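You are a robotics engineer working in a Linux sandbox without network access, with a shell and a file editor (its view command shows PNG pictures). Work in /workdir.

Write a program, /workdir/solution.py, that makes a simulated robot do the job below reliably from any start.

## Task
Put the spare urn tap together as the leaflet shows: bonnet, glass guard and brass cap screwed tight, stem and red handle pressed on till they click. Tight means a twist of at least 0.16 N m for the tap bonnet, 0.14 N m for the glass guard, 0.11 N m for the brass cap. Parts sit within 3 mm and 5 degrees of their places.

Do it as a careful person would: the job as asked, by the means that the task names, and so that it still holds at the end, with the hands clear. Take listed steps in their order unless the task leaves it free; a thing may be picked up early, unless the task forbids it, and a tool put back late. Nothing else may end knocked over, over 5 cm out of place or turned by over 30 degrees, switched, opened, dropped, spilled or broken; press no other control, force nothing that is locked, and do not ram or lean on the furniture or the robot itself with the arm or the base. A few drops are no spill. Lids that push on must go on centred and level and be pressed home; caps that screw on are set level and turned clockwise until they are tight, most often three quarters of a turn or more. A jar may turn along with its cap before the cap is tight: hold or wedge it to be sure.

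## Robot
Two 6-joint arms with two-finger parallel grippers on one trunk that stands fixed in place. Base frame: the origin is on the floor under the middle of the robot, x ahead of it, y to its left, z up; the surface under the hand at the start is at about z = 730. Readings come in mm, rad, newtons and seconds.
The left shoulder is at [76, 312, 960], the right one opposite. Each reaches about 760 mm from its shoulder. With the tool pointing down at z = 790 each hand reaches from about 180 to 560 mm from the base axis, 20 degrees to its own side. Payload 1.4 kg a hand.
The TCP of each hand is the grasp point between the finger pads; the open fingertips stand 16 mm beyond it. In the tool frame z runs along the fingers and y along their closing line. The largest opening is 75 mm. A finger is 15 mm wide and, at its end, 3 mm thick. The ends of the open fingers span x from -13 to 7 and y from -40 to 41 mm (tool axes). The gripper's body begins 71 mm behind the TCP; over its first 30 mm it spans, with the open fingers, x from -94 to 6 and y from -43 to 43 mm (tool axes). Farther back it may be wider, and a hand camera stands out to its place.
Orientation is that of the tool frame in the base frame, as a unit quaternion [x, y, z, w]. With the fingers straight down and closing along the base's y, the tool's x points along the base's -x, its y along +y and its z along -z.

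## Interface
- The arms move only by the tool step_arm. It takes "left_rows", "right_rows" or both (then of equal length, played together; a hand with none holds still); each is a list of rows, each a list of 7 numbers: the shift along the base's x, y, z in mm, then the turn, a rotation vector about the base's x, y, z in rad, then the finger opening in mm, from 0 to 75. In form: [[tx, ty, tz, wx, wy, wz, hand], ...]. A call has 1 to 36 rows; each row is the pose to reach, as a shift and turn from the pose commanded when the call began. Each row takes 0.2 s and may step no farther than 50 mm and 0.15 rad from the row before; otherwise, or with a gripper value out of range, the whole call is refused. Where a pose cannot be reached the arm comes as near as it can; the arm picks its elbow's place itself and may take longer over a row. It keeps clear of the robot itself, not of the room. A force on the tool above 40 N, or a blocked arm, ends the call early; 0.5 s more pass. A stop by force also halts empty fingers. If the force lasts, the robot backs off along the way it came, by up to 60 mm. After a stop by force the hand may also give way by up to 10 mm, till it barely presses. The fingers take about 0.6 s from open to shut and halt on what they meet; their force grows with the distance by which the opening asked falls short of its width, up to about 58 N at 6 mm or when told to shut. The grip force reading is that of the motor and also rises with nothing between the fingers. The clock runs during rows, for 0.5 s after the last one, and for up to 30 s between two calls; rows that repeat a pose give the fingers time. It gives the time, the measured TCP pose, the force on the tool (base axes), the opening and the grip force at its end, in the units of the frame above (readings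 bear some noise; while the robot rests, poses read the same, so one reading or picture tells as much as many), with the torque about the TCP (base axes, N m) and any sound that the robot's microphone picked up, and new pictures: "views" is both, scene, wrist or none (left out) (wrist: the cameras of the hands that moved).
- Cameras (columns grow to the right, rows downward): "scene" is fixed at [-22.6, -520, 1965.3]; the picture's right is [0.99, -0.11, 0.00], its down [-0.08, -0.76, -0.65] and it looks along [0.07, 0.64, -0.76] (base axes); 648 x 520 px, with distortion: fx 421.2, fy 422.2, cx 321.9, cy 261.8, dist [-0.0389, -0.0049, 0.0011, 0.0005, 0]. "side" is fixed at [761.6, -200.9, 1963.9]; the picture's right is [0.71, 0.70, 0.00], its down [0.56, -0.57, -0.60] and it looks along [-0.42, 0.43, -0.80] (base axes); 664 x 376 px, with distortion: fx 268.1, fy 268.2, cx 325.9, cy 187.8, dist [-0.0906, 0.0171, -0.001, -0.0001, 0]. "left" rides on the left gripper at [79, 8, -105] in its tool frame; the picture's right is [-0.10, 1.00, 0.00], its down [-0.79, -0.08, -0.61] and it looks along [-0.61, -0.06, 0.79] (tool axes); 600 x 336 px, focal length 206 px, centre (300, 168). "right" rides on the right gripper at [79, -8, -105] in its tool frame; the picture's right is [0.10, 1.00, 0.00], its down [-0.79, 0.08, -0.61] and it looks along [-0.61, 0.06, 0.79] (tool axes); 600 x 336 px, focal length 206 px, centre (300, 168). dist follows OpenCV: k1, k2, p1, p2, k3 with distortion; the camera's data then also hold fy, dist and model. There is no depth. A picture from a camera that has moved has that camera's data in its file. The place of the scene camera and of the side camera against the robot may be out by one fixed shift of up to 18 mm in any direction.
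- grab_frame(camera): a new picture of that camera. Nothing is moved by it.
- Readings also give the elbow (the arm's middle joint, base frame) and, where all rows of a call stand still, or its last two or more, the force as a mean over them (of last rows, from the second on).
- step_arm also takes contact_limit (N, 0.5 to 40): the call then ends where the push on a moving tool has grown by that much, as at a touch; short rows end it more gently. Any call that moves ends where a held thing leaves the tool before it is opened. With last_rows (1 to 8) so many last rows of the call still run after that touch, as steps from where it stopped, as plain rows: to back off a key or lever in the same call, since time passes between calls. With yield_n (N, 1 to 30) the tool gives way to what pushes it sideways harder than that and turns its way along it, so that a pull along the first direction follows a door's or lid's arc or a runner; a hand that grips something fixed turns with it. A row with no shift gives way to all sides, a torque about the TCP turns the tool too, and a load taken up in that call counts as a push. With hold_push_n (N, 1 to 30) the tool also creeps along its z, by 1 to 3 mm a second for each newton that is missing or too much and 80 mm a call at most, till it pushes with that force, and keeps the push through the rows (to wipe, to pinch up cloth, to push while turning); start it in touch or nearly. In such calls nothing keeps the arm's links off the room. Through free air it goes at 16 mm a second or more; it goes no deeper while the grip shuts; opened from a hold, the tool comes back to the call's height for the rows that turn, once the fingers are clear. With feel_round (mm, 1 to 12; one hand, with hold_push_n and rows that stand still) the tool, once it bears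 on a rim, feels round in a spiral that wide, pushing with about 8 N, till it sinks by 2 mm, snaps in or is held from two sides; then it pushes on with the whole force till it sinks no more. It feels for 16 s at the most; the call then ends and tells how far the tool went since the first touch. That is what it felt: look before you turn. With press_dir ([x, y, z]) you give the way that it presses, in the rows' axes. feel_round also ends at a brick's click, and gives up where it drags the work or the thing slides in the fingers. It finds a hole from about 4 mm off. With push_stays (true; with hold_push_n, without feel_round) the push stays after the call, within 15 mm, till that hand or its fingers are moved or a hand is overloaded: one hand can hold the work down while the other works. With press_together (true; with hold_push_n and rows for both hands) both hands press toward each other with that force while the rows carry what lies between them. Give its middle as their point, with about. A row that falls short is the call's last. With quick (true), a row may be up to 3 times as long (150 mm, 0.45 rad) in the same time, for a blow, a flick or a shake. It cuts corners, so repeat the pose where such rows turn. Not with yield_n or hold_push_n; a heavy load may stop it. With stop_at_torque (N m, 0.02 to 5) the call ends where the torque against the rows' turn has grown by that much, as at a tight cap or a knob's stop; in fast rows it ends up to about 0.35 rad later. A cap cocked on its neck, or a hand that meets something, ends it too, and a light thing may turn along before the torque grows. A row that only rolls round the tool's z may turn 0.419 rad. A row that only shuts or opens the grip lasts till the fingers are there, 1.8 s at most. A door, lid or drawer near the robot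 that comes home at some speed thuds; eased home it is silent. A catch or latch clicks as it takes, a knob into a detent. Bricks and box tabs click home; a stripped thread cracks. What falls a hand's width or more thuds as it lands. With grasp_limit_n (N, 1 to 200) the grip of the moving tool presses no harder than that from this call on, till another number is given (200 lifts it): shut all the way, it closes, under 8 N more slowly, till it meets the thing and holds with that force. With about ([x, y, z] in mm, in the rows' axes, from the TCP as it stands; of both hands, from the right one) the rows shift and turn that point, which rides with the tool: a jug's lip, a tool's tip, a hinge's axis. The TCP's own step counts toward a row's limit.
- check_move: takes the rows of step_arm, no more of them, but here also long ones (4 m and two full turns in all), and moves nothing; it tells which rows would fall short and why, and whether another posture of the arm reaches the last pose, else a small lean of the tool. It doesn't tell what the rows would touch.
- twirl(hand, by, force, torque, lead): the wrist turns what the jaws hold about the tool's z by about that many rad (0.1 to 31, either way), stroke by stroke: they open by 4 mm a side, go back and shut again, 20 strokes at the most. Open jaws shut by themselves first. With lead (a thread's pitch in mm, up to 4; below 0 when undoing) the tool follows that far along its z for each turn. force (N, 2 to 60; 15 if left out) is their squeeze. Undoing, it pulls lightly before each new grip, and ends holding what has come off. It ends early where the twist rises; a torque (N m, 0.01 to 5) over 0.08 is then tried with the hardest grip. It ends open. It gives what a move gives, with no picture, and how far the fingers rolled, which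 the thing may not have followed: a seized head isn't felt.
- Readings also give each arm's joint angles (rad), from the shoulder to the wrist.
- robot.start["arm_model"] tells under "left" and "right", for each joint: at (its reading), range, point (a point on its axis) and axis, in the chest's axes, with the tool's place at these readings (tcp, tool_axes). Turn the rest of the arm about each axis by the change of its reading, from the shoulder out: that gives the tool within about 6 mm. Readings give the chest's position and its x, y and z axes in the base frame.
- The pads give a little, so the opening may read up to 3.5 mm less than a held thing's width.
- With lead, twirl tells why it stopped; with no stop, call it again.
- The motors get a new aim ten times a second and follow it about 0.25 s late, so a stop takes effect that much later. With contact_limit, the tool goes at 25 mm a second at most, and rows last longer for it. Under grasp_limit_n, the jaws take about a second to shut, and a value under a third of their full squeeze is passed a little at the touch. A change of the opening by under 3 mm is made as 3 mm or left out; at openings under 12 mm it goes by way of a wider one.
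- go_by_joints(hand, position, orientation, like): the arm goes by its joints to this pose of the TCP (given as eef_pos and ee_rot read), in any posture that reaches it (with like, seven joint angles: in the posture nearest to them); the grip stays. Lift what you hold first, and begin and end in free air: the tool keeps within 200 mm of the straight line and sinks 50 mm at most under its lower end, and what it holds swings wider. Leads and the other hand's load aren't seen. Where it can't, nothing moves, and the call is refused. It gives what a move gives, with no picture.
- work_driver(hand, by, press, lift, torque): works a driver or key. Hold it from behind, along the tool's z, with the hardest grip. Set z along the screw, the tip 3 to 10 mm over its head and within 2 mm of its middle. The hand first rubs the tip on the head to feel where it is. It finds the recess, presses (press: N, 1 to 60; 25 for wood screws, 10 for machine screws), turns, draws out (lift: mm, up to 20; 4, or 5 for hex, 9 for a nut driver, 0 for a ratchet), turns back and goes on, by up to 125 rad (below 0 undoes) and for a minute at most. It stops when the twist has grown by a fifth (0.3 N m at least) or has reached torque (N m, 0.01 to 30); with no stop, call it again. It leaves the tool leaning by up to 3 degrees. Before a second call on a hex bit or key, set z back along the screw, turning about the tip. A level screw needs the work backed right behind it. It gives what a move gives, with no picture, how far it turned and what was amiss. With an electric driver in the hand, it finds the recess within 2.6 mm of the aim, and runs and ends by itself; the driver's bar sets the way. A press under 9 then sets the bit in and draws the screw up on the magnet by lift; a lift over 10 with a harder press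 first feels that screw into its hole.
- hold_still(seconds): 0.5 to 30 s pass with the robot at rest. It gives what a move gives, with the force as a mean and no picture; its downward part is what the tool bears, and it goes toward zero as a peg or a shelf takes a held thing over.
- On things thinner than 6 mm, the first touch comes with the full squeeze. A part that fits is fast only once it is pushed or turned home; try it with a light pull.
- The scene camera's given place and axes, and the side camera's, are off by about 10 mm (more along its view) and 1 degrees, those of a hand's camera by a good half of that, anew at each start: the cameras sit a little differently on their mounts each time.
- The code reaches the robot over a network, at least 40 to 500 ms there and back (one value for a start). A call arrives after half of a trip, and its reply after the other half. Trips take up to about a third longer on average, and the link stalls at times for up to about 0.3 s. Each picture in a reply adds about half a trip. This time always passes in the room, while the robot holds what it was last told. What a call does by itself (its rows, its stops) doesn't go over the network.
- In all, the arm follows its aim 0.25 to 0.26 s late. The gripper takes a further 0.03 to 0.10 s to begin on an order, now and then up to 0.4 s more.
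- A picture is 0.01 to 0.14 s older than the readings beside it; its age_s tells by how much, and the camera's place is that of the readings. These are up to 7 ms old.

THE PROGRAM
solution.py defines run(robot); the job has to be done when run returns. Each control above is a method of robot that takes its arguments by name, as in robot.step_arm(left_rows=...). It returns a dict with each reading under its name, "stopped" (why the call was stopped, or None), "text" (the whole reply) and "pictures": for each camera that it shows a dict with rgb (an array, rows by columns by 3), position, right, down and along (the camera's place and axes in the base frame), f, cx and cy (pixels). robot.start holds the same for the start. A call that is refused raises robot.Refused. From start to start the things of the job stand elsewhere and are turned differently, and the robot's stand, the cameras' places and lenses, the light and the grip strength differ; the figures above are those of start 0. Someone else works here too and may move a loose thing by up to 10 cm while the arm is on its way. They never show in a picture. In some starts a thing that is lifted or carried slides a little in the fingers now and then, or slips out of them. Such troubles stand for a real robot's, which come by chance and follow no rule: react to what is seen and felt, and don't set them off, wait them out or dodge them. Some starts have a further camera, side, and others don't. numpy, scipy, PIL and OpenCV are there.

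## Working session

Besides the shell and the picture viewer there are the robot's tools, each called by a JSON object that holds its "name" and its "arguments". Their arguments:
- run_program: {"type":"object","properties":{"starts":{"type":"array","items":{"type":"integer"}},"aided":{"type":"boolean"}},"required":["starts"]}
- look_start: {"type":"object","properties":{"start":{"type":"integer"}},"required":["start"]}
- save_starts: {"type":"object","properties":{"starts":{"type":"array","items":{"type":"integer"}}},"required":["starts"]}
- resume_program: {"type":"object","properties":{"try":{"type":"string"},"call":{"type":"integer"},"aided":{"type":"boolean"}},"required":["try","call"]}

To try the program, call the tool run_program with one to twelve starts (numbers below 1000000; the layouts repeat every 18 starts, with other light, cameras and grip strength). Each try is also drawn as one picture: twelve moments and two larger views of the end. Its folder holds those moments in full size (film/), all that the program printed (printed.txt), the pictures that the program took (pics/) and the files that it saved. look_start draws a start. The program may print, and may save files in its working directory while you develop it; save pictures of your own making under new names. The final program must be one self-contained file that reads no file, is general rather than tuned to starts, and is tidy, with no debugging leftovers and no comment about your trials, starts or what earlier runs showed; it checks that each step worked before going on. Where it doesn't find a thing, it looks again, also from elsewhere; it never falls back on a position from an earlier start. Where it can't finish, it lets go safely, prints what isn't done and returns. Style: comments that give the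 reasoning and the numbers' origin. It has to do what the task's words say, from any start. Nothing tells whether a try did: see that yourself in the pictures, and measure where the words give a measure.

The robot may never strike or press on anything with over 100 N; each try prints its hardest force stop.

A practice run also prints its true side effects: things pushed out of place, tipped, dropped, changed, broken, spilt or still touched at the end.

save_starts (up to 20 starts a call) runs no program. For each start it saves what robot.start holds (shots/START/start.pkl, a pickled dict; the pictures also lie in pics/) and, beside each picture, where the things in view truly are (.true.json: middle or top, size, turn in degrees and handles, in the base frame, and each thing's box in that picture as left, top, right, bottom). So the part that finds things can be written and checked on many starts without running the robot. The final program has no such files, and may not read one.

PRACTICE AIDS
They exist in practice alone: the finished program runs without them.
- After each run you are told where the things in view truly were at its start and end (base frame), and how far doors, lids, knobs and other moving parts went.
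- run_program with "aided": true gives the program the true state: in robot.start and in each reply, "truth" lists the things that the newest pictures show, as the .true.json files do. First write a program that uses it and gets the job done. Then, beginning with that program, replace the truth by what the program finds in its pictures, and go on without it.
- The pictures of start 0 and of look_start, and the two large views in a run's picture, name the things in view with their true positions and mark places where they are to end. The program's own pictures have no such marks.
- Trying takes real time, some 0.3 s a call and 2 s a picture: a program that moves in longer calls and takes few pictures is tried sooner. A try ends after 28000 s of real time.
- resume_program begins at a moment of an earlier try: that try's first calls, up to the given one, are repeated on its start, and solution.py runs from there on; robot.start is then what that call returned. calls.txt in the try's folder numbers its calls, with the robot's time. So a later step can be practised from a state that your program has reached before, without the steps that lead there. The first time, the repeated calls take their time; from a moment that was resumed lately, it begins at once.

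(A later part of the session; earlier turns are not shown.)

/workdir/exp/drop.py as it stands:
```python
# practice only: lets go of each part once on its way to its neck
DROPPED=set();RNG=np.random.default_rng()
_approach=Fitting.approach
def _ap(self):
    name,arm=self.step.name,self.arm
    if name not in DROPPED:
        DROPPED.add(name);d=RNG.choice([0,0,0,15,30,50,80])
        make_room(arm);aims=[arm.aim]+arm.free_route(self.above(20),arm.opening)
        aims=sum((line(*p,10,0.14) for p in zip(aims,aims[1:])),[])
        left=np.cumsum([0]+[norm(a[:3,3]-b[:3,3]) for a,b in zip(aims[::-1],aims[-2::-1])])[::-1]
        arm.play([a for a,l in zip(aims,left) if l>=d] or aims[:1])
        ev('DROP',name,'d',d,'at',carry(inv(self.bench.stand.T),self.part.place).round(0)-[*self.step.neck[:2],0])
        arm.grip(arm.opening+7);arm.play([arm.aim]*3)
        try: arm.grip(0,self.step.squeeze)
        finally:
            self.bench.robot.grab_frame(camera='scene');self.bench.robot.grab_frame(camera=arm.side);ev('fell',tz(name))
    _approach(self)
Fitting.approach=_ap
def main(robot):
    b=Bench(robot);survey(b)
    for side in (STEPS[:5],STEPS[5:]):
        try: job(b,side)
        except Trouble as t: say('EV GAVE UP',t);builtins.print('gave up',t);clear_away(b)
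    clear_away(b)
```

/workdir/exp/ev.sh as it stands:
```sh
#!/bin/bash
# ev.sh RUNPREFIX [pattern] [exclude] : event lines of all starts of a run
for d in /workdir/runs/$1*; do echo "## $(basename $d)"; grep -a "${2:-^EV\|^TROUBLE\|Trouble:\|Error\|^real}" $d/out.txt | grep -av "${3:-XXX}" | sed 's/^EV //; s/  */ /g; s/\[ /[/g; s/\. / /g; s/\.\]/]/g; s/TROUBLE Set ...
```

```bash
cd /workdir && cp final_v4.py solution.py; exp/ev.sh 043 "^EV\|^TROUBLE\|Trouble:\|Error\|^real" "descend True\|observer\|pushing\|turning\|pressed\|screwed\|EV #[0-9]* take\|entered\|laid" | cut -c1-110
```

```text
## 043_start9000
===== seat
#52 located [558 214 752] [0.4 1.5 -0.2] tilt0:0 z22
#71 DROP seat d 0 at [0 -2.1 123 ]
#76 fell true(-2,2,z93 yaw113 tilt22)
!! the seat slipped out of the hand.
#77 gauge 9.5 true(-2,2,z93 yaw113 tilt22)
#79 gauge 10.5 true(-2,2,z93 yaw113 tilt22)
!! the seat sits 9 mm too high.
#122 gauge -2.0 true(-1,-0,z80 yaw85 tilt0)
===== stem
#127 located [427 322 745] [0.2 2.6 -0.6] tilt97:97 z15
#148 DROP stem d 15 at [0 -2.1 158 ]
#153 fell true(-4,28,z97 yaw-171 tilt93)
!! the stem slipped out of the hand.
#159 gauge None true(-4,28,z97 yaw-171 tilt93)
#264 gauge None true(-4,28,z97 yaw-171 tilt93)
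!! the stem is not on its neck.
#319 located [395 165 759] [-120.2 160.1 -68.7] tilt14:93 z97
!! the stem is not where it was.
#338 located [397 171 758] [-118 166.5 -69.4] tilt171:93 z97
!! the stem is not where it was.
#425 located [392 166 763] [-122.8 161.2 -65.1] tilt16:93 z97
!! the stem is not where it was.
!! the stem is not in sight.
#621 located [561 155 738] [45.7 150.5 -89.5] tilt96:93 z97
!! the stem is not where it was.
#735 located [394 166 758] [-120.5 161 -69.5] tilt7:93 z97
!! the fingers missed the stem.
      2 !! the stem is not in sight.
GAVE UP the stem is not in sight
===== aside
#1002 located [558 -123 750] [0.5 -1 -0.5] tilt90:90 z20
===== bush
#1038 located [432 -136 746] [1.1 -2.7 0.9] tilt1:0 z15
#1059 DROP bush d 50 at [-8 -19.2 150 ]
#1064 fell true(-41,-14,z23 yaw50 tilt0)
!! the bush slipped out of the hand.
#1070 gauge None true(-41,-14,z23 yaw50 tilt0)
#1080 located [477 17 755] [0.1 1.1 1.4] tilt85:0 z23
!! the bush is not on its neck.
#1088 located [475 16 755] [-1.2 0.7 1.9] tilt99:0 z23
#1124 located [300 -3 737] [-0.6 -1.5 -0.4] tilt1:0 z7
#1170 gauge -0.8 true(-1,-1,z91 yaw135 tilt0)
===== tube
#1176 located [475 -242 783] [0.8 -1.5 -0.3] tilt1:0 z53
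#1194 DROP tube d 30 at [5 -39.2 159 ]
#1199 fell true(94,-37,z17 yaw-82 tilt104)
!! the tube slipped out of the hand.
#1205 gauge None true(94,-37,z17 yaw-82 tilt104)
#1216 located [577 -16 745] [-35 -18.8 -2.1] tilt84:104 z17
!! the tube is not on its neck.
#1222 located [579 -21 743] [-35 -21.6 -3.6] tilt90:104 z17
!! no hand can take the tube where it lies.
#1228 located [596 -43 775] [-18.2 -43.6 28.5] tilt8:104 z17
!! the fingers missed the tube.
#1256 located [614 3 748] [1 0.7 0.5] tilt75:104 z17
#1299 gauge 1.0 true(-1,-1,z132 yaw-96 tilt180)
===== guard
#1308 located [301 169 744] [-0.7 1.4 -0 ] tilt92:92 z14
#1327 DROP guard d 15 at [-2 -0.2 261 ]
#1332 fell true(-103,-102,z14 yaw-107 tilt92)
!! the guard slipped out of the hand.
#1338 gauge None true(-103,-102,z14 yaw-107 tilt92)
#1343 located [510 34 766] [89.8 111.4 21.8] tilt75:92 z14
!! the guard is not on its neck.
#1399 located [421 -78 745] [-0.1 -0.5 0.2] tilt93:92 z14
#1488 gauge 5.8 true(0,-0,z136 yaw5 tilt0)
#1624 gauge 0.4 true(0,-0,z130 yaw7 tilt0)
===== cap
#1629 located [517 -223 746] [-0.2 -0.8 -0.7] tilt2:0 z16
#1648 DROP cap d 80 at [13 -87.2 207 ]
#1653 fell true(15,-163,z16 yaw-43 tilt180)
!! the cap slipped out of the hand.
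#1659 gauge None true(15,-163,z16 yaw-43 tilt180)
#1676 located [541 -129 747] [-0.3 -0.7 0.2] tilt180:180 z16
!! the cap is not on its neck.
#1680 located [542 -129 747] [0.2 -0.8 -0.1] tilt180:180 z16
#1713 located [302 301 746] [-0.9 1 -0.8] tilt91:90 z16
#1754 gauge 4.7 true(0,-0,z182 yaw-43 tilt0)
#1881 gauge -0.6 true(0,-0,z176 yaw-42 tilt0)
ALL DONE
real 5882 cpu 1786 MB 441
## 043_start9003
===== seat
#52 located [561 245 752] [1 0.9 -0.3] tilt0:0 z22
#69 DROP seat d 30 at [24 24.9 121 ]
#74 fell true(41,42,z27 yaw110 tilt90)
!! the seat slipped out of the hand.
#80 gauge None true(41,42,z27 yaw110 tilt90)
#160 gauge -4.9 true(41,42,z27 yaw110 tilt90)
===== stem
#164 located [534 348 745] [1.2 1.8 -0.4] tilt97:97 z15
#183 DROP stem d 30 at [0 1.9 175 ]
#188 fell true(-7,-6,z90 yaw142 tilt38)
!! the stem slipped out of the hand.
#194 gauge None true(-7,-6,z90 yaw142 tilt38)
#304 gauge -4.7 true(-7,-6,z90 yaw142 tilt38)
!! the fingers missed the stem.
#329 gauge None true(-7,-6,z90 yaw144 tilt38)
#435 located [498 23 742] [-25 -37.4 -78.8] tilt77:38 z90
!! the stem is not on its neck.
#450 located [535 40 741] [11.5 -21 -79.5] tilt74:38 z90
!! the stem is not where it was.
      6 !! the stem is not in sight.
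GAVE UP the stem is not in sight
===== aside
#1012 located [668 -91 750] [0.7 -1.9 -0.7] tilt91:90 z20
===== bush
#1044 located [524 -133 745] [-0.2 -1.7 -0.6] tilt1:0 z15
#1065 DROP bush d 0 at [1 -0.2 122 ]
#1070 fell true(-2,-0,z94 yaw-66 tilt23)
!! the bush slipped out of the hand.
#1071 gauge 2.0 true(-2,-0,z94 yaw-66 tilt23)
===== tube
#1075 located [523 -192 784] [-1.3 -1.2 -0 ] tilt1:0 z53
#1093 DROP tube d 15 at [1 -18.2 162 ]
#1098 fell true(138,1,z7 yaw2 tilt90)
!! the tube slipped out of the hand.
#1104 gauge None true(138,1,z7 yaw2 tilt90)
#1112 located [629 176 740] [-1.8 0.2 1.7] tilt86:90 z7
!! the tube is not on its neck.
#1116 located [629 176 740] [-2.1 0.2 1.7] tilt86:90 z7
#1164 gauge 0.2 true(-0,0,z132 yaw-85 tilt180)
===== guard
#1170 located [300 169 745] [-0.5 1.7 -0.2] tilt91:92 z14
#1192 DROP guard d 80 at [-11 -1.2 301 ]
#1197 fell true(-98,37,z23 yaw-148 tilt81)
!! the guard slipped out of the hand.
#1203 gauge None true(-98,37,z23 yaw-148 tilt81)
#1258 located [400 113 753] [-0.6 0.7 -0.9] tilt81:81 z23
!! the guard is not on its neck.
#1266 located [400 113 753] [-1 0.8 -0.9] tilt81:81 z23
#1361 gauge 5.6 true(-1,-1,z136 yaw166 tilt0)
#1465 gauge 5.2 true(-1,-1,z135 yaw-36 tilt0)
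#1468 gauge 4.4 true(-1,-1,z135 yaw-36 tilt0)
!! the guard sits 5 mm too high.
#1469 gauge 4.7 true(-1,-1,z135 yaw-36 tilt0)
#1497 gauge 4.9 true(-1,-1,z135 yaw-40 tilt0)
#1499 gauge 4.5 true(-1,-1,z135 yaw-40 tilt0)
!! the guard sits 5 mm too high.
#1500 gauge 4.8 true(-1,-1,z135 yaw-40 tilt0)
#1566 gauge 4.6 true(-1,-1,z135 yaw-58 tilt0)
#1568 gauge 4.4 true(-1,-1,z135 yaw-58 tilt0)
!! the guard sits 5 mm too high.
#1569 gauge 3.9 true(-1,-1,z135 yaw-58 tilt0)
#1633 gauge 4.4 true(-1,-1,z135 yaw-122 tilt0)
#1635 gauge 4.0 true(-1,-1,z135 yaw-122 tilt0)
!! the guard sits 4 mm too high.
#1636 gauge 4.1 true(-1,-1,z135 yaw-122 tilt0)
#1700 gauge 4.0 true(-1,-1,z135 yaw-179 tilt0)
#1702 gauge 3.3 true(-1,-1,z135 yaw-179 tilt0)
!! the guard sits 4 mm too high.
#1703 gauge 2.5 true(-1,-1,z135 yaw-179 tilt0)
#1788 gauge 3.6 true(-1,-1,z134 yaw138 tilt0)
#1790 gauge 3.3 true(-1,-1,z134 yaw140 tilt0)
!! the guard sits 4 mm too high.
#1791 gauge 2.9 true(-1,-1,z134 yaw140 tilt0)
#1886 gauge 3.6 true(-1,-1,z134 yaw109 tilt0)
#1888 gauge 3.1 true(-1,-1,z134 yaw109 tilt0)
!! the guard sits 4 mm too high.
#1889 gauge 4.1 true(-1,-1,z134 yaw109 tilt0)
#1942 gauge 3.4 true(-1,-1,z134 yaw86 tilt0)
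#1944 gauge 2.9 true(-1,-1,z134 yaw86 tilt0)
===== cap
#1951 located [616 -200 747] [0.7 -2.6 -1.1] tilt2:0 z16
#1970 DROP cap d 0 at [0 -1.2 208 ]
#1975 fell true(-1,-1,z185 yaw-129 tilt0)
!! the cap slipped out of the hand.
#1976 gauge 8.5 true(-1,-1,z185 yaw-129 tilt0)
#2184 gauge 1.1 true(-1,-1,z178 yaw22 tilt0)
ALL DONE
real 5482 cpu 1350 MB 465
## 043_start9007
===== seat
#52 located [562 145 741] [0.1 1.1 -0.1] tilt93:90 z11
#88 located [300 167 741] [-0.9 1.8 0.6] tilt92:90 z10
#107 DROP seat d 15 at [-0 -0.1 139 ]
#112 fell true(-1,0,z80 yaw155 tilt0)
!! the seat slipped out of the hand.
#115 gauge -0.9 true(-1,0,z80 yaw155 tilt0)
===== stem
#121 located [557 290 745] [1 0.8 -0.3] tilt96:96 z15
#160 located [302 -172 737] [-3.3 0.5 -0.6] tilt97:97 z7
#183 DROP stem d 15 at [-6 3.9 149 ]
#188 fell true(-106,-1,z7 yaw33 tilt97)
!! the stem slipped out of the hand.
#194 gauge None true(-106,-1,z7 yaw33 tilt97)
#204 located [522 -75 737] [-0.5 -0.2 -0.7] tilt96:97 z7
!! the stem is not on its neck.
#208 located [523 -75 737] [-0.1 -0.3 -0.6] tilt96:97 z7
#245 located [302 -170 737] [-2.5 0.6 -0.5] tilt97:96 z7
#298 gauge 0.8 true(0,-0,z106 yaw-165 tilt0)
===== spring
#328 located [511 289 747] [1 2.4 0.3] tilt3:0 z16
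#348 DROP spring d 80 at [68 32.9 133 ]
#353 fell true(85,19,z7 yaw-60 tilt90)
!! the spring slipped out of the hand.
#356 gauge -14.1 true(85,19,z7 yaw-60 tilt90)
===== bonnet
#361 located [404 188 755] [-0.3 1.9 -0.1] tilt17:17 z24
#381 DROP bonnet d 50 at [18 53.9 169 ]
#386 fell true(79,-57,z17 yaw26 tilt106)
!! the bonnet slipped out of the hand.
#392 gauge None true(79,-57,z17 yaw26 tilt106)
#401 located [676 41 747] [-0.1 -0.2 -0.5] tilt107:106 z17
!! the bonnet is not on its neck.
#406 located [675 41 748] [-1.6 0.1 0.4] tilt107:106 z17
#443 located [307 -205 748] [-2.4 -1.2 0.2] tilt107:106 z17
#514 gauge 5.5 true(-1,0,z104 yaw142 tilt0)
#652 gauge -0.9 true(-1,0,z98 yaw142 tilt0)
===== handle
#656 located [489 334 743] [2.2 2.4 -1.3] tilt108:107 z13
#678 DROP handle d 0 at [0 -0.1 182 ]
#683 fell true(-0,-1,z161 yaw2 tilt3)
#699 descend False h177.5 gate160.4 until145.0
#714 descend False h167.1 gate160.4 until145.0
#725 descend False h166.4 gate160.4 until145.0
#735 descend False h165.9 gate160.4 until145.0
#744 descend False h166.4 gate160.4 until145.0
#754 descend False h166.3 gate160.4 until145.0
#765 descend False h166.3 gate160.4 until145.0
#774 descend False h166.0 gate160.4 until145.0
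#784 descend False h166.3 gate160.4 until145.0
#794 descend False h165.4 gate160.4 until145.0
#803 descend False h165.7 gate160.4 until145.0
#813 descend False h165.5 gate160.4 until145.0
!! the handle does not go into its place.
#836 located [285 17 738] [1 0.9 -0.7] tilt95:95 z7
#891 gauge 0.7 true(-0,1,z148 yaw0 tilt0)
ALL DONE
===== aside
#928 located [532 -151 750] [-0.5 -1.6 -1 ] tilt90:90 z20
===== bush
#962 located [462 -198 746] [-1.7 -2 -0.2] tilt0:0 z15
#978 DROP bush d 30 at [-23 -25.2 122 ]
#983 fell true(-24,-25,z23 yaw80 tilt0)
!! the bush slipped out of the hand.
#989 gauge None true(-24,-25,z23 yaw80 tilt0)
#997 located [548 7 755] [1.4 -0.1 1.7] tilt82:0 z23
!! the bush is not on its neck.
#1005 located [548 7 755] [1.2 0.3 1.6] tilt81:0 z23
!! the hand met something on its way to the bush.
#1029 located [549 6 756] [2.3 -1 2.1] tilt104:0 z23
#1063 located [300 175 737] [0.1 1.9 -0.1] tilt1:0 z7
#1098 located [303 170 737] [0 2.3 -0.2] tilt0:0 z7
#1139 gauge -0.7 true(-0,1,z91 yaw65 tilt0)
===== tube
#1144 located [472 -244 784] [-0.3 -1.5 0.1] tilt1:0 z53
#1162 DROP tube d 80 at [-61 -61.2 158 ]
#1167 fell true(-62,-61,z61 yaw-129 tilt0)
!! the tube slipped out of the hand.
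#1173 gauge None true(-62,-61,z61 yaw-129 tilt0)
#1179 located [561 -44 790] [6.9 0.3 -1.8] tilt5:0 z61
!! the tube is not on its neck.
#1184 located [555 -45 790] [1.4 -0.4 -1.1] tilt1:0 z61
#1223 gauge -0.1 true(-1,0,z132 yaw-126 tilt0)
===== guard
#1231 located [308 -6 745] [-0.8 0.6 -0 ] tilt93:92 z14
#1253 DROP guard d 15 at [-1 1.8 258 ]
#1258 fell true(-10,14,z132 yaw-154 tilt20)
!! the guard slipped out of the hand.
#1264 gauge None true(-10,14,z132 yaw-154 tilt20)
#1398 gauge None true(-9,11,z133 yaw-154 tilt16)
!! the guard is not on its neck.
#1427 located [595 30 750] [68.5 -12.2 -113.2] tilt84:16 z133
!! no hand can take the guard where it lies.
!! the guard is not in sight.
#1594 located [595 30 752] [66.6 -9.1 -111.2] tilt82:15 z133
!! no hand can take the guard where it lies.
#1600 located [601 30 750] [71.9 -8.7 -113.3] tilt91:15 z133
!! no hand can take the guard where it lies.
      4 !! the guard is not in sight.
GAVE UP the guard is not in sight
real 5985 cpu 1670 MB 538
## 043_start9008
===== seat
#52 located [493 357 742] [1.5 0.7 0.4] tilt82:90 z11
#73 DROP seat d 50 at [-0 -1.1 178 ]
#78 fell true(-1,-0,z80 yaw113 tilt0)
!! the seat slipped out of the hand.
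#79 gauge 0.0 true(-1,-0,z80 yaw113 tilt0)
===== stem
#83 located [412 326 737] [0.9 1.1 0 ] tilt97:96 z7
#103 DROP stem d 50 at [1 21.9 166 ]
#108 fell true(17,47,z23 yaw127 tilt97)
!! the stem slipped out of the hand.
#114 gauge None true(17,47,z23 yaw127 tilt97)
#214 gauge None true(17,47,z23 yaw127 tilt97)
!! the stem is not on its neck.
#305 located [566 324 758] [32.1 278.2 4.6] tilt171:97 z23
!! the fingers missed the stem.
      3 !! the stem is not in sight.
#702 located [527 3 773] [-6.3 -42.5 18.9] tilt172:97 z23
!! the stem is not where it was.
#710 located [517 37 772] [-16.8 -8.7 18.3] tilt160:97 z23
!! no hand can take the stem where it lies.
      2 !! the stem is not in sight.
GAVE UP the stem is not in sight
===== aside
#911 located [606 -272 751] [-1.7 -2.7 -1 ] tilt94:93 z21
!! the guard slipped out of the hand.
#934 located [610 -270 750] [-1.1 -3.3 -1.5] tilt94:94 z21
===== bush
#969 located [473 -141 745] [-1.2 -1.6 -0.6] tilt0:0 z15
#987 DROP bush d 15 at [3 -14.2 120 ]
#992 fell true(45,-26,z26 yaw171 tilt90)
!! the bush slipped out of the hand.
#998 gauge None true(45,-26,z26 yaw171 tilt90)
#1033 located [561 20 755] [-1 -5.6 -2.2] tilt85:90 z26
!! the bush is not on its neck.
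#1039 located [562 24 755] [-0.3 -1.6 -1.5] tilt87:90 z26
!! no hand can take the bush where it lies.
#1045 located [562 25 757] [-0.1 -0.4 0.2] tilt93:90 z26
!! no hand can take the bush where it lies.
#1051 located [562 25 757] [0.1 -0.4 -0.3] tilt93:90 z26
!! no hand can take the bush where it lies.
#1057 located [562 26 756] [0 -0.2 -0.4] tilt91:90 z26
!! no hand can take the bush where it lies.
#1063 located [562 26 757] [-0.1 -0.2 -0.4] tilt92:90 z26
!! no hand can take the bush where it lies.
#1069 located [562 26 757] [0.1 -0.2 -0.3] tilt92:90 z26
!! no hand can take the bush where it lies.
#1075 located [562 25 757] [0 -0.4 -0.3] tilt91:90 z26
!! no hand can take the bush where it lies.
#1081 located [562 26 757] [0.3 -0.2 -0.1] tilt92:90 z26
!! no hand can take the bush where it lies.
GAVE UP no hand can take the bush where it lies
real 4930 cpu 1727 MB 375
## 043_start9013
===== seat
#52 located [511 182 751] [-1.2 0.3 -1 ] tilt1:0 z22
#70 DROP seat d 0 at [0 -0.1 122 ]
#75 fell true(-0,-1,z80 yaw-110 tilt0)
!! the seat slipped out of the hand.
#76 gauge -1.6 true(-0,-1,z80 yaw-110 tilt0)
===== stem
#91 located [485 285 745] [-1.5 1.3 -0.3] tilt96:97 z15
#109 DROP stem d 0 at [1 -1.1 142 ]
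#114 fell true(-0,-1,z106 yaw37 tilt1)
!! the stem slipped out of the hand.
#115 gauge 2.6 true(-0,-1,z106 yaw37 tilt0)
===== spring
#141 located [475 343 738] [-1 1 -0.4] tilt3:0 z8
#158 DROP spring d 50 at [-32 -45.1 151 ]
#163 fell true(192,-193,z7 yaw-100 tilt90)
!! the spring slipped out of the hand.
#169 gauge None true(192,-193,z7 yaw-100 tilt90)
#214 located [609 247 746] [397.6 72.4 8 ] tilt70:90 z7
!! the spring is not on its neck.
#218 located [609 246 748] [397.7 71.3 10.2] tilt73:90 z7
!! the fingers missed the spring.
#317 located [644 225 739] [432.2 49.9 0.6] tilt73:90 z7
!! the spring is not where it was.
#324 located [642 227 738] [430.3 52.4 0.2] tilt77:90 z7
!! the spring is not where it was.
#368 located [624 213 742] [411.8 37.8 3.7] tilt88:90 z7
!! the spring is not where it was.
      4 !! the spring is not in sight.
GAVE UP the spring is not in sight
===== aside
===== bush
#750 located [519 -292 740] [1.4 -2.9 -1.2] tilt90:90 z10
#771 DROP bush d 0 at [-0 -1.2 120 ]
#776 fell true(1,-0,z94 yaw179 tilt22)
!! the bush slipped out of the hand.
#777 gauge 2.8 true(1,-0,z94 yaw179 tilt22)
===== tube
#781 located [474 -239 783] [0.7 -2.1 -0.8] tilt2:0 z53
#799 DROP tube d 50 at [6 52.8 151 ]
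#804 fell true(-9,114,z7 yaw15 tilt90)
!! the tube slipped out of the hand.
#810 gauge None true(-9,114,z7 yaw15 tilt90)
#820 located [539 -79 737] [0.6 -0.5 -0.6] tilt89:90 z7
!! the tube is not on its neck.
#824 located [539 -79 738] [0.5 -0.4 0.3] tilt88:90 z7
#874 gauge 0.7 true(-0,-1,z132 yaw136 tilt0)
===== guard
#879 located [604 -406 745] [5.5 -12.6 -0.4] tilt91:92 z14
#915 located [315 161 745] [-1.5 -0 -0.4] tilt93:92 z14
#934 DROP guard d 50 at [2 -2.2 301 ]
#939 fell true(13,-16,z132 yaw170 tilt24)
!! the guard slipped out of the hand.
#945 gauge None true(13,-16,z132 yaw170 tilt24)
#1077 gauge None true(13,-16,z132 yaw170 tilt24)
!! the guard is not on its neck.
      2 !! the guard is not in sight.
#1414 located [539 220 759] [79.3 361.3 7.5] tilt101:93 z21
!! the fingers missed the guard.
#1490 located [460 -143 752] [0.4 -2.1 0.4] tilt93:93 z21
#1576 gauge 6.9 true(-0,-1,z136 yaw94 tilt0)
#1701 gauge 0.3 true(-0,-1,z130 yaw94 tilt0)
===== cap
#1708 located [580 -159 746] [1.9 -1.3 -1 ] tilt1:0 z16
#1728 DROP cap d 0 at [4 -1.2 202 ]
#1733 fell true(60,-10,z24 yaw-73 tilt180)
!! the cap slipped out of the hand.
#1739 gauge None true(60,-10,z24 yaw-73 tilt180)
#1818 gauge None true(60,-10,z24 yaw-73 tilt180)
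!! the cap is not on its neck.
!! the cap is not in sight.
#1899 located [427 8 754] [0.8 -0.6 -1.3] tilt60:180 z24
#1938 descend False h189.9 gate186.4 until176.0
#1947 descend False h189.4 gate186.3 until176.0
#1958 descend False h188.7 gate186.3 until176.0
#1971 descend False h189.9 gate186.4 until176.0
#1983 descend False h189.9 gate186.4 until176.0
#1994 descend False h191.7 gate186.4 until176.0
#2006 descend False h190.5 gate186.5 until176.0
#2022 descend False h190.7 gate186.5 until176.0
!! the cap does not go into its place.
#2240 located [299 -173 739] [-1.3 -2.6 -0.1] tilt179:180 z8
#2280 located [309 180 746] [-2.4 0 -0.6] tilt91:90 z16
#2327 gauge 4.9 true(-0,-1,z182 yaw22 tilt0)
#2472 gauge -0.4 true(-0,-1,z176 yaw22 tilt0)
ALL DONE
real 6638 cpu 1940 MB 624
## 043_start9016
===== seat
#52 located [521 180 752] [-1.2 1.3 -0.4] tilt0:0 z22
#71 DROP seat d 30 at [-31 -2.1 122 ]
#76 fell true(-33,-1,z30 yaw-83 tilt0)
!! the seat slipped out of the hand.
#82 gauge None true(-33,-1,z30 yaw-83 tilt0)
#91 located [499 73 765] [1.6 -22.8 4.3] tilt92:0 z30
!! the seat is not on its neck.
#95 located [495 78 768] [-2.4 -17.2 7.8] tilt88:0 z30
!! the fingers missed the seat.
#118 located [502 73 763] [0.5 -23.2 2.1] tilt86:0 z30
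!! the hand met something on its way to the seat.
#134 located [504 92 757] [-0.5 -3.4 -3.2] tilt72:0 z30
!! the seat is not where it was.
#148 located [504 94 758] [-0.6 -1.7 -2.2] tilt57:0 z30
#193 descend False h96.0 gate97.3 until88.7
#216 descend False h97.2 gate97.3 until88.7
#232 descend False h97.2 gate97.3 until88.7
#255 descend False h94.9 gate97.3 until88.7
#279 descend False h97.0 gate97.3 until88.7
#303 descend False h97.3 gate97.3 until88.7
#321 descend False h98.2 gate97.3 until88.7
#346 descend False h96.3 gate97.3 until88.7
#368 descend False h97.5 gate97.3 until88.7
#390 descend False h97.7 gate97.3 until88.7
#414 descend False h98.0 gate97.3 until88.7
!! the seat does not go into its place.
#472 located [300 -153 741] [-1.7 -2.1 -0.3] tilt92:90 z11
#516 gauge -4.0 true(-1,-0,z80 yaw54 tilt0)
===== stem
#521 located [437 210 745] [-0.5 1.7 -0.7] tilt97:96 z15
#539 DROP stem d 0 at [1 -1.1 142 ]
#544 fell true(-1,-0,z106 yaw-33 tilt0)
!! the stem slipped out of the hand.
#545 gauge 0.7 true(-1,-0,z106 yaw-33 tilt0)
===== spring
#572 located [549 263 746] [0.4 0.6 -0.6] tilt3:0 z16
#591 DROP spring d 0 at [1 -1.1 157 ]
#596 fell true(-0,1,z105 yaw38 tilt0)
!! the spring slipped out of the hand.
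#597 gauge -0.4 true(-0,1,z105 yaw38 tilt0)
===== bonnet
#602 located [604 214 758] [-0.3 1.3 -0.4] tilt0:0 z28
#618 DROP bonnet d 30 at [-29 8.9 170 ]
#623 fell true(-68,113,z17 yaw-43 tilt106)
!! the bonnet slipped out of the hand.
#629 gauge None true(-68,113,z17 yaw-43 tilt106)
#638 located [614 70 748] [-1 0.4 -0.1] tilt108:106 z17
!! the bonnet is not on its neck.
#642 located [615 70 747] [0.1 0.3 -1 ] tilt106:106 z17
!! the bonnet slipped out of the hand.
      7 !! the bonnet is not in sight.
GAVE UP the bonnet is not in sight
===== aside
#1313 located [609 -196 751] [-0.5 -0.9 -1.4] tilt94:94 z21
===== bush
#1347 located [488 -176 745] [-1.6 -1.9 -1.1] tilt1:0 z15
#1364 DROP bush d 0 at [2 -0.2 118 ]
#1369 fell true(-1,0,z95 yaw-130 tilt28)
!! the bush slipped out of the hand.
#1370 gauge 1.0 true(-1,0,z95 yaw-130 tilt28)
===== tube
#1374 located [474 -241 784] [-1.6 -2.1 0.1] tilt0:0 z53
#1395 DROP tube d 0 at [1 -1.2 162 ]
#1400 fell true(-109,-54,z7 yaw32 tilt90)
!! the tube slipped out of the hand.
#1406 gauge None true(-109,-54,z7 yaw32 tilt90)
#1439 located [535 162 737] [-0.5 1.1 -1.4] tilt90:90 z7
!! the tube is not on its neck.
#1443 located [536 162 738] [-0.5 1.5 -0.1] tilt88:90 z7
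!! the hand met something on its way to the tube.
#1462 located [536 165 737] [-0.6 0.8 0.8] tilt90:90 z6
!! the hand met something on its way to the tube.
#1509 located [496 198 783] [-41.8 30.3 45.9] tilt2:90 z7
!! the tube is not where it was.
#1592 located [514 138 777] [-23.5 -30.1 39.6] tilt4:90 z7
!! the fingers missed the tube.
#1696 located [538 169 737] [-0.6 1.1 0.2] tilt89:90 z6
!! no hand can take the tube where it lies.
#1701 located [538 170 737] [-0.9 1.4 0 ] tilt90:90 z6
!! no hand can take the tube where it lies.
#1705 located [538 170 737] [-0.9 1.3 0 ] tilt90:90 z6
!! no hand can take the tube where it lies.
#1709 located [538 170 737] [-0.9 1.5 0.2] tilt89:90 z6
#1747 located [302 -169 737] [-1.7 0.2 0 ] tilt90:90 z6
#1782 descend False h147.2 gate142.8 until132.0
#1810 gauge -0.8 true(-0,1,z132 yaw-15 tilt0)
===== guard
#1816 located [300 167 744] [-2.2 0.5 -0.5] tilt93:92 z14
#1838 DROP guard d 80 at [-10 -32.2 270 ]
#1843 fell true(-26,184,z14 yaw-138 tilt92)
!! the guard slipped out of the hand.
#1849 gauge None true(-26,184,z14 yaw-138 tilt92)
#1869 located [704 -29 744] [-0.3 -0.9 -0.2] tilt92:92 z14
!! the guard is not on its neck.
#1878 located [703 -29 745] [-0.4 -0.8 -0.2] tilt92:92 z14
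#1915 located [300 168 745] [-2 1.3 -0.1] tilt92:92 z14
#2000 gauge 5.3 true(0,-0,z136 yaw-61 tilt0)
#2139 gauge -1.2 true(0,-0,z130 yaw-61 tilt0)
===== cap
#2144 located [422 -282 743] [-0.6 -0.6 -1.2] tilt20:20 z13
#2166 DROP cap d 50 at [49 23.8 212 ]
#2171 fell true(54,-1,z32 yaw-10 tilt90)
!! the cap slipped out of the hand.
#2177 gauge None true(54,-1,z32 yaw-10 tilt90)
#2187 located [502 -8 762] [-0 0.2 -0.9] tilt91:90 z32
!! the cap is not on its neck.
#2194 located [501 -8 763] [-1.6 0.6 -0.3] tilt91:90 z32
#2266 gauge 4.7 true(0,-0,z182 yaw-7 tilt0)
#2396 gauge -0.5 true(0,-0,z176 yaw-7 tilt0)
ALL DONE
real 7366 cpu 1990 MB 401
```

```bash
cd /workdir && cat src/c_vision.py && cat exp/offline.py && ls exp
```

```text
# ----------------------------------------------------------------------------------------------
# Pictures, and the fitting of known shapes to the edges in them
# ----------------------------------------------------------------------------------------------
def ramp(value, low, high):
    return np.clip((value - low) / (high - low), 0, 1)


def sample(image, uv):
    uv = uv.astype(np.float32)
    return cv2.remap(image, uv[..., 0], uv[..., 1], cv2.INTER_LINEAR,
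                     borderMode=cv2.BORDER_REPLICATE)


class View:
    """One picture of a hand's camera, with the pose that it was taken from."""

    def __init__(self, picture, T):
        self.T, self.f = T, picture["f"]
        self.centre = np.array([picture["cx"], picture["cy"]]) - 0.5
        rgb = np.asarray(picture["rgb"], np.float32)
        self.size = np.array(rgb.shape[1::-1])
        self.image = cv2.GaussianBlur(rgb, (0, 0), 0.6) / self.grey_of(rgb)
        self.screens = []  # (shape, pose) of what may hide things in this picture
        self.maps = {}

    @staticmethod
    def grey_of(rgb):
        """The colour of the grey table, which shows this camera's cast and brightness."""
        pixels = cv2.blur(rgb, (5, 5))[2::4, 2::4].reshape(-1, 3) + 1
        pixels = pixels[pixels.max(1) < 1.45 * pixels.min(1)]
        light = pixels.sum(1)
        bright = pixels[light >= np.percentile(light, 60)]
        return np.median(bright, 0).astype(np.float32)

    def project(self, points):
        local = (points - self.T[:3, 3]) @ self.T[:3, :3]
        return self.centre + self.f * local[..., :2] / np.maximum(local[..., 2:], 1)

    def ray(self, uv):
        flat = (np.asarray(uv, float) - self.centre) / self.f
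        return np.concatenate([flat, np.ones_like(flat[..., :1])], -1) @ self.T[:3, :3].T

    def within(self, uv, margin):
        return ((uv >= margin) & (uv <= self.size - 1 - margin)).all(-1)

    def overlap(self, shape, T, other, place):
        """Whether two shapes' bounding balls meet as seen from here."""
        a, b = T[:3, 3] - self.T[:3, 3], place[:3, 3] - self.T[:3, 3]
        sines = np.array([shape.radius / norm(a), other.radius / norm(b)])
        return sines.max() > 0.95 or angle(a, b) < np.arcsin(sines).sum()

    def open_to(self, points, but=None):
        """Whether each point is in the picture and behind none of the screens."""
        eye = self.T[:3, 3]
        clear = self.within(self.project(points), 2) & ((points - eye) @ self.T[:3, 2] > 20)
        for screen, place in self.screens:
            if clear.any() and screen is not but:
                back = inv(place)
                clear[clear] = screen.first_hit(carry(back, eye), carry(back, points[clear])) > 1
        return clear

    @cached_property
    def tones(self):
        """Per pixel: brightness (the lit table is 1), warmth log(r/b) and greenness."""
        r, g, b = cv2.split(cv2.GaussianBlur(self.image, (0, 0), 0.5) + 0.06)
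        return (r + g + b) / 3 - 0.06, np.log(r / b), np.log(g * g / (r * b)) / 2

    @cached_property
    def on_board(self):
        """1 where a board lies behind the pixel."""
        mask = np.zeros(self.image.shape[:2], np.uint8)
        for shape, T in self.screens:
            if shape in BOARDS:
                corners = carry(T, shape.solids[0][1])
                if ((corners - self.T[:3, 3]) @ self.T[:3, 2]).min() > 10:
                    outline = cv2.convexHull((16 * self.project(corners)).astype(np.int32))
                    cv2.fillConvexPoly(mask, outline, 1, shift=4)
        return cv2.erode(mask, None, iterations=2).astype(np.float32)

    @cached_property
    def against_table(self):
        """Per pixel: how much brighter (as a share) and warmer it is than the table around."""
        light, warm, green = self.tones
        table = (light > 0.4) & (abs(warm) < 0.15) & (abs(green) < 0.04) & (self.on_board == 0)
        table = cv2.erode(table.astype(np.float32), None, iterations=2)
        share = cv2.blur(table, (71, 71)) + 0.01
        level = (cv2.blur(table * light, (71, 71)) + 0.01) / share
        return light / level - 1, cv2.GaussianBlur(warm, (0, 0), 1) - cv2.blur(
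            table * warm, (71, 71)) / share

    def likeness(self, material):
        """For each pixel, from 0 to 1, how well its colour suits the material."""
        if material not in self.maps:
            self.maps = dict(list(self.maps.items())[-3:])  # each takes a megabyte
            self.maps[material] = self.rate(material, *self.tones).astype(np.float32)
        return self.maps[material]

    def rate(self, material, light, warm, green):
        """The limits lie between the tones of each material and those of table and boards."""
        neutral = ramp(-abs(warm), -0.6, -0.3)
        if material == "blue":
            return ramp(-warm, 0.3, 0.6)
        if material == "green":
            return (ramp(-light, -1.0, -0.8) * ramp(-abs(warm), -0.4, -0.25)
                    * ramp(green, 0.018, 0.06))
        if material == "finger":
            return ramp(-light, -0.7, -0.25) * neutral
        if material == "black":
            return ramp(-light, -0.6, -0.2) * neutral * ramp(-green, -0.07, -0.02)
        if material == "white":  # a little brighter and creamier than the table
            lift, tint = self.against_table
            return ramp(light, 0.3, 0.5) * ramp(-abs(warm), -0.4, -0.15) * np.maximum(
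                self.on_board, ramp(tint + lift / 5, 0.015, 0.06))
        if material == "brass":
            return ramp(warm, 0.15, 0.7) * ramp(green, 0.0, 0.1)
        if material == "red":
            return ramp(warm, 0.1, 0.6) * ramp(-green, 0.02, 0.12)
        if material == "orange":
            return ramp(warm, 0.1, 0.7) * ramp(-green, -0.02, 0.04)
        if material == "glass":
            return (ramp(light, 0.45, 0.7) * ramp(green, 0.025, 0.07) * ramp(warm, -0.7, -0.4)
                    * ramp(-warm, -0.15, 0))
        # Chrome is less blue than a board, and bluer or more streaky than the table.
        steep = norm(np.dstack([cv2.Sobel(self.image, cv2.CV_32F, 1 - k, k, scale=1 / 8)
                                for k in (0, 1)]), axis=2)
        streaks = cv2.morphologyEx(steep, cv2.MORPH_CLOSE, np.ones((5, 5)))
        streaks = ramp(cv2.erode(streaks, None, iterations=2), 0.015, 0.05)
        return ramp(warm, -0.7, -0.4) * ramp(-warm, -0.4, -0.2) * ramp(-abs(green), -0.1, -0.05) * (
            np.maximum.reduce([self.on_board, streaks, ramp(-self.against_table[1], 0.04, 0.11)]))


class Edges:
    """Points along those edges of a shape at pose T that a view can see."""

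    def __init__(self, shape, T, view, most=260, creases=True):
        eye = carry(inv(T), view.T[:3, 3])
        front = np.einsum("ejk,ek->ej", shape.faces, eye - shape.ends[:, 0]) > 0
        rim = front[:, 0] != front[:, 1]
        ahead = (carry(inv(view.T) @ T, shape.ends)[..., 2] > 15).all(1)
        chosen = np.flatnonzero(ahead & (rim | (front[:, 0] & shape.sharp & creases)))
        ends = view.project(carry(T, shape.ends[chosen]))
        run = ends[:, 1] - ends[:, 0]
        length = norm(run, axis=1) + 1e-9
        total = np.cumsum(length)
        self.step = max(1.5, length.sum() / most)
        marks = np.arange(self.step / 2, length.sum() - 1e-6, self.step)
        k = np.searchsorted(total, marks)
        edge = chosen[k]
        back = ((total[k] - marks) / length[k])[:, None]
        points = shape.ends[edge, 1] * (1 - back) + shape.ends[edge, 0] * back
        out = np.cross(shape.ends[edge, 1] - shape.ends[edge, 0], points - eye)
        out *= (np.sign((out * shape.faces[edge].sum(1)).sum(1) + 1e-9)
                / (norm(out, axis=1) + 1e-9))[:, None]
        hit = shape.first_hit(eye, points + 0.3 * out)
        depth = norm(points - eye, axis=1)
        outer = np.isinf(hit)
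        # Where two solids merely abut, their end faces give no edge in the picture.
        buried = shape.distance(points + 0.2 * shape.faces[edge, 0] - 0.1 * shape.faces[edge, 1]
                                ) < 0
        buried |= shape.distance(points + 0.2 * shape.faces[edge, 1] - 0.1 * shape.faces[edge, 0]
                                 ) < 0
        keep = ((1 - hit) * depth < 1.5) & ~buried & (outer | creases)
        self.outline = (keep & outer).sum() * self.step
        world, out = carry(T, points), out @ T[:3, :3].T
        uv = view.project(world)
        keep &= view.within(uv, 3)
        for screen, place in view.screens:
            if screen is not shape and keep.any() and view.overlap(shape, T, screen, place):
                back = inv(place)
                for side in (-2.5, 2.5):  # pixels: an edge needs a little room on both sides
                    beside = world[keep] + out[keep] * (side * depth[keep, None] / view.f)
                    keep[keep] = screen.first_hit(carry(back, view.T[:3, 3]),
                                                  carry(back, beside)) > 1
        self.points, self.uv, self.outer = world[keep], uv[keep], outer[keep]
        self.kinds, self.owners = shape.kinds[edge[keep]], shape.owners[edge[keep]]
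        normal = out[keep] @ view.T[:3, :2]
        self.normals = normal / (norm(normal, axis=1, keepdims=True) + 1e-9)
        self.shape, self.view = shape, view

    def measure(self, reach):
        """Offset (px, outward) and strength (0 to 1) of the best picture edge near each point."""
        view, half = self.view, int(2 * reach) + 5
        offsets = np.arange(-half, half + 1) / 2
        line = self.uv[:, None] + offsets[:, None] * self.normals[:, None]
        along = self.normals[:, None, ::-1] * [1, -1]
        colour = sum(sample(view.image, line + s * along) for s in (-1, 0, 1)) / 3
        steep = norm(colour[:, 2:] - colour[:, :-2], axis=2)
        like = np.zeros(line.shape[:2])
        least = np.zeros((len(line), 1))
        for kind in np.unique(self.kinds):
            material, these = self.shape.materials[kind], self.kinds == kind
            like[these] = sample(view.likeness(material), line[these])
            least[these] = 0.5 if material in ("chrome", "white", "glass") else 0.04
        inside, outside = like[:, :-8], like[:, 8:]
        before, mid, after = steep[:, 2:-4], steep[:, 3:-3], steep[:, 4:-2]
        suits = np.where(self.outer[:, None], least + (1 - least) * ramp(inside - outside, 0, 0.35),
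                         0.6 * np.maximum(inside, outside))
        strength = suits * mid ** 2 / (mid ** 2 + 0.07 ** 2) * ((mid >= before) & (mid > after))
        merit = strength * mid ** 0.3 * np.exp(-0.5 * (offsets[4:-4] / (0.7 * reach)) ** 2)
        at = np.arange(len(line)), merit.argmax(1)
        bend = np.minimum(before[at] - 2 * mid[at] + after[at], -1e-9)
        return (offsets[4:-4][at[1]] + np.clip((before[at] - after[at]) / bend / 4, -0.3, 0.3),
                strength[at])

    def slopes(self, origin):
        """How each point's offset changes with a twist of the shape about origin."""
        view = self.view
        local = (self.points - view.T[:3, 3]) @ view.T[:3, :3]
        rate = np.c_[self.normals, -(self.normals * local[:, :2]).sum(1) / local[:, 2]]
        rate = (rate * view.f / local[:, 2:]) @ view.T[:3, :3].T
        return np.c_[rate, np.cross(self.points - origin, rate)]


def all_round(normals, shares):
    """The mean of shares along an outline, made low if some direction has none: a stripe on
    something else suits two sides of a part, but not its ends."""
    if not len(normals):
        return 0.0
    slack = 0.04 * len(normals) * np.eye(2)
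    return np.sqrt(np.linalg.det(normals.T @ (normals * shares[:, None]) + shares.mean() * slack)
                   / np.linalg.det(normals.T @ normals + slack))


class Fit:
    """The pose of a shape that best explains the edges in some views.

    prior and doubt (columns of twists) say where it is expected. reaches are the distances in
    pixels over which edges are sought, round by round. Each view may be off the others by play
    (mm). The results are T; poses, the same as each view has it; support, the share of the
    visible outline that lies on picture edges; seen, the visible share of the outline; and
    information, the inverse covariance that the pictures alone give."""

    def __init__(self, shape, views, prior, doubt, start=None, reaches=(5, 3, 2, 1.5, 1.5),
                 most=260, play=0.0):
        self.T = prior if start is None else start
        self.support, self.seen, self.good = 0.0, 0.0, False
        stiffness = np.linalg.inv(doubt @ doubt.T + np.diag([1e-4] * 3 + [1e-8] * 3))
        give = spread(play, play / 4) ** 2
        slips = np.zeros((len(views), 6))
        for reach in reaches:
            trust, found, visible, whole = min(1, (2 / reach) ** 2), 0.0, 1e-9, 1e-9
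            H, g = np.zeros((len(views), 6, 6)), np.zeros((len(views), 6))
            for k, view in enumerate(views):
                T = moved(self.T, slips[k])
                edges = Edges(shape, T, view, most, creases=reach <= 3)
                whole += edges.outline
                if len(edges.uv) < 6:
                    continue
                offset, strength = edges.measure(reach)
                J = edges.slopes(T[:3, 3])
                # Edge errors are about 0.4 px and hang together over some 6 px of outline.
                weight = trust * strength * min(1, edges.step / 6) / 0.4 ** 2
                weight /= (1 + (offset / (0.6 * reach)) ** 2) ** 2
                own = J.T @ (J * weight[:, None])
                damp = np.linalg.inv(np.eye(6) + own @ give)
                H[k], g[k] = damp @ own, damp @ (J.T @ (weight * offset) + own @ slips[k])
                shares = strength * np.exp(-0.5 * offset ** 2)
                length = edges.outer.sum() * edges.step
                found += length * all_round(edges.normals[edges.outer], shares[edges.outer])
                visible += length
            step = np.linalg.solve(H.sum(0) + stiffness,
                                   g.sum(0) + stiffness @ twist_to(self.T, prior))
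            self.T, slips = moved(self.T, step), (g - H @ step) @ give
            self.support, self.seen = found / visible, visible / whole
            self.information, self.pull = H.sum(0), (g - H @ step).sum(0)
        self.poses = {view: moved(self.T, slip) for view, slip in zip(views, slips)}


def misfits(shape, poses, view):
    """How badly a shaded drawing of the shape at each pose matches the picture (a logarithm).

    Outlines alone hardly tell a part's two ends apart; holes, steps and chamfers do. The colour
    is taken to depend smoothly on the surface's direction, and is fitted for each pose."""
    outlines = [view.project(carry(T, shape.hull)) for T in poses]
    low = np.maximum(np.vstack(outlines).min(0) - 6, 0).astype(int)
    high = np.minimum(np.vstack(outlines).max(0) + 7, view.size).astype(int)
    if (high - low).min() < 16:
        return np.zeros(len(poses))
    width, height = high - low
    uv = np.mgrid[0:height:0.5, 0:width:0.5][::-1].reshape(2, -1).T + low - 0.25
    eye, rays = view.T[:3, 3], view.ray(uv)
    drawings = []
    for T in poses:
        origin, ways = carry(inv(T), eye), rays @ T[:3, :3]
        depth = shape.first_hit(origin, origin + ways)
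        hit = np.isfinite(depth)
        points = origin + depth[hit, None] * ways[hit]
        normal = np.stack([shape.distance(points + 0.3 * way) - shape.distance(points - 0.3 * way)
                           for way in np.eye(3)], 1) / 0.6
        hole = sum((abs(points[:, 2:] - z) < 0.05) * (norm(points[:, :2], axis=1)[:, None] < radius)
                   for z, radius in shape.mouths) + 0 * points[:, :1]
        terms = np.zeros((len(uv), 13), np.float32)
        terms[hit] = np.c_[0 * hole + 1, (1 - hole) * np.c_[
            normal, normal * normal[:, [1, 2, 0]], normal ** 2], hole, hole * points[:, :2] / 5]
        drawings.append(np.dstack([cv2.GaussianBlur(term.reshape(height, 2, width, 2).mean((1, 3)),
                                                    (0, 0), 0.9) for term in terms.T]))
    picture = view.image[low[1]:high[1], low[0]:high[0]]
    zone = np.max([drawing[..., 0] for drawing in drawings], axis=0) > 0.03
    behind = cv2.inpaint(np.clip(picture * 150, 0, 255).astype(np.uint8), zone.astype(np.uint8), 3,
                         cv2.INPAINT_NS) / 150
    rows, columns = np.nonzero(zone)
    near = norm(poses[0][:3, 3] - eye) - shape.radius / 2
    rays = view.ray(np.c_[columns, rows] + low)
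    zone[zone] = view.open_to(eye + rays * near / norm(rays, axis=1)[:, None], shape)
    errors = []
    for T, drawing in zip(poses, drawings):
        terms, weight = drawing[zone], np.ones((zone.sum(), 1))
        colours = picture[zone] - (1 - terms[:, :1]) * behind[zone]
        for _ in range(3):  # highlights count for less
            shades = np.linalg.solve(terms.T @ (weight * terms) + 1e-3 * np.eye(13),
                                     terms.T @ (weight * colours))
            error = np.hypot(norm(terms @ shades - colours, axis=1), 0.03)
            weight = 0.03 / error[:, None]
        errors.append(np.log(error.sum() + 1))
        # A true hole that faces the camera shows a quarter of its rim or more as an edge.
        edges = Edges(shape, T, view)
        rim = edges.owners >= len(shape.solids)
        if rim.sum() > 5:
            offset, strength = edges.measure(1.5)
            shown = (strength * np.exp(-0.5 * (offset / 0.8) ** 2))[rim].mean()
            errors[-1] += 6 * (T[:3, 2] @ unit(T[:3, 3] - eye)) ** 2 * (0.25 - shown)
    return np.array(errors)


def hole_misfit(shape, T, view):
    """Evidence against a pose of the white seat from the end that faces the camera. Its hole is
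    darker than the rim by a quarter or more; its closed end is no darker in the middle."""
    (z, radius), toward = shape.mouths[0], T[:3, 2] @ unit(view.T[:3, 3] - T[:3, 3])
    centres = box(range(-2, 3), range(-2, 3), np.sign(toward) * z + np.array([-1.5, 0, 1.5]))
    middle, rim = (sample(view.tones[0], view.project(carry(T, centres[:, None] + lathe(
        [(0, r)], sides=8)))) + 0.01 for r in (0.4 * radius, radius + 2.3))
    darker = np.log(np.sort(rim)[:, 1] / middle.mean(1)).max()
    shown = view.open_to(carry(T, centres[::6]), shape).all() * ramp(abs(toward), 0.2, 0.5)
    return 5 * np.clip(0.12 - darker, -0.2, 0.2) * np.sign(toward) * shown
exec(open('/workdir/dev.py').read())
NAMES={'seat':'silicone seat','stem':'tap stem','spring':'tap spring','bonnet':'tap bonnet','handle':'red tap handle','bush':'rubber bush','tube':'sight glass tube','guard':'glass guard','cap':'brass cap','stand':'tap service stand'}
class Fake:
    def __init__(s,st): s.start=st
def load(d,name='views.pkl'):
    D=pickle.load(open(f'/workdir/runs/{d}/{name}','rb'));b=Bench(Fake(start(0)))
    b.stand.put(D['stand'],spread(.1,.01))
    for t,T in zip(b.boards,D['boards']): t.put(T,spread(.1,.01))
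    vs=[];cache={}
    for e in D['views']:
        v=View(e['pic'],e['T']);v.camera=Thing(b.world,'view',None) if len(vs)<20 else type('C',(),{})()
        if len(vs)<20: v.camera.put(e['T'],spread(.4,.1))
        else: v.camera.T=e['T']
        v.hands=[]
        for so,T in e['hands']:
            k=(len(so),so[0][1].tobytes())
            if k not in cache: cache[k]=Shape(so)
            v.hands.append((cache[k],T))
        v.truth,v.side,v.n,v.tag=e['truth'],e['side'],e['n'],e['tag'];v.arm=0;b.stage(v);vs.append(v)
    return b,vs
def offset(b,tr):
    t=tr[NAMES['stand']];return carry(b.stand.T,[0,3,46])-t['centre']
S7=[1,2,3,5,6,8,10,11,13,14,15,16]
cv2.setNumThreads(0)
def recs(d):
    R=pickle.load(open(f'/workdir/runs/{d}/recs.pkl','rb'));F=sorted((f for f in glob.glob(f'/workdir/runs/{d}/pics/*t.png')),key=lambda f:int(os.path.basename(f).split('_')[0]))
    for e,f in zip(R[::-1],F[::-1]): e['file']=f;assert e['side'] in f,(f,e['side'])
    return R
def scene(d,rs):
    """bench and views for some records of a run (things as of the last one)"""
    b=Bench(Fake(start(0)));vs=[]
    for k,t in enumerate([*b.boards,b.stand,*b.parts.values(),b.leaflet]):
        e=rs[-1]['things'].get(t.name+str(k)*(t.name=='board'))
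        if e: t.put(e[0],spread(.1,.01))
    for e in rs:
        v=View({**e['pic'],'rgb':cv2.imread(e['file'])[...,::-1]},e['T']);v.camera=Thing(b.world,'view',None);v.camera.put(e['T'],spread(.3,.07))
        v.hands=[(gripper(e['hands'][0][0]),e['hands'][0][1]),(bulk(e['hands'][1][0]),e['hands'][1][1])];v.truth,v.side,v.n,v.tag=e['truth'],e['side'],e['n'],e['tag'];v.arm=0;vs.append(b.stage(v))
    return b,vs
def ck(d,name):
    """bench from a checkpoint"""
    D=pickle.load(open(f'/workdir/runs/{d}/ck_{name}.pkl','rb'));b=Bench(Fake(D['start']));th=b.world.things
    old=all(x[0]!='leaflet' for x in D['things']);th=[t for t in th if not(old and t.name=='leaflet')]
    for t,(nm,slot,local,known,h,leads) in zip(th,D['things']):
        t.slot,t.local,t.known,t.leads=slot,local,known,leads;t.holder=None if h is None else b.arms[h[1]] if h[0]=='a' else th[h[1]]
    b.world.mean,b.world.cov=D['mean'],D['cov']
    if old: b.leaflet.slot=b.world.claim(6)
    for a,(aim,reading,ordered) in zip(b.arms,D['arms']): a.aim,a.reading,a.ordered,a.opening=aim,reading,ordered,ordered;a.errors=a.chain.error_twists(reading)
    b.cameras=[th[k] for k in D['views']];b.last_view=View(D['start']['pictures']['left'],np.eye(4));b.truth=D['truth'];return b
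def alpha(g): return round(np.arctan2(-g.held[0,2],-g.held[2,2])/DEG)
all.py
brief.py
cams_all.py
cases.py
devlib.py
drop.py
e1.py
e10.py
e11.py
e12.py
e13.py
e14.py
e2.py
e3.py
e4.py
e5.py
e6.py
e7.py
e8.py
e9.py
errmodel.py
ev.sh
hyaw.py
learn2.py
learn_board.py
learn_fingers.py
learn_parts.py
learn_stand.py
lib0.py
offline.py
pairs.py
strip.py
sum.sh
survey0.py
t_close.py
t_desc.py
t_detect.py
t_end.py
t_far.py
t_fz.py
t_gauge.py
t_hole.py
t_id.py
t_id11.py
t_id2.py
t_id3.py
t_id4.py
t_lag.py
t_lag2.py
t_leaf.py
t_low.py
t_motor.py
t_plan.py
t_plan2.py
t_plan3.py
t_rest.py
t_rest2.py
t_s9.py
t_show.py
t_sq.py
t_stand.py
t_sup.py
t_surv.py
t_touch.py
t_turn.py
t_way.py
t_wrist.py
```

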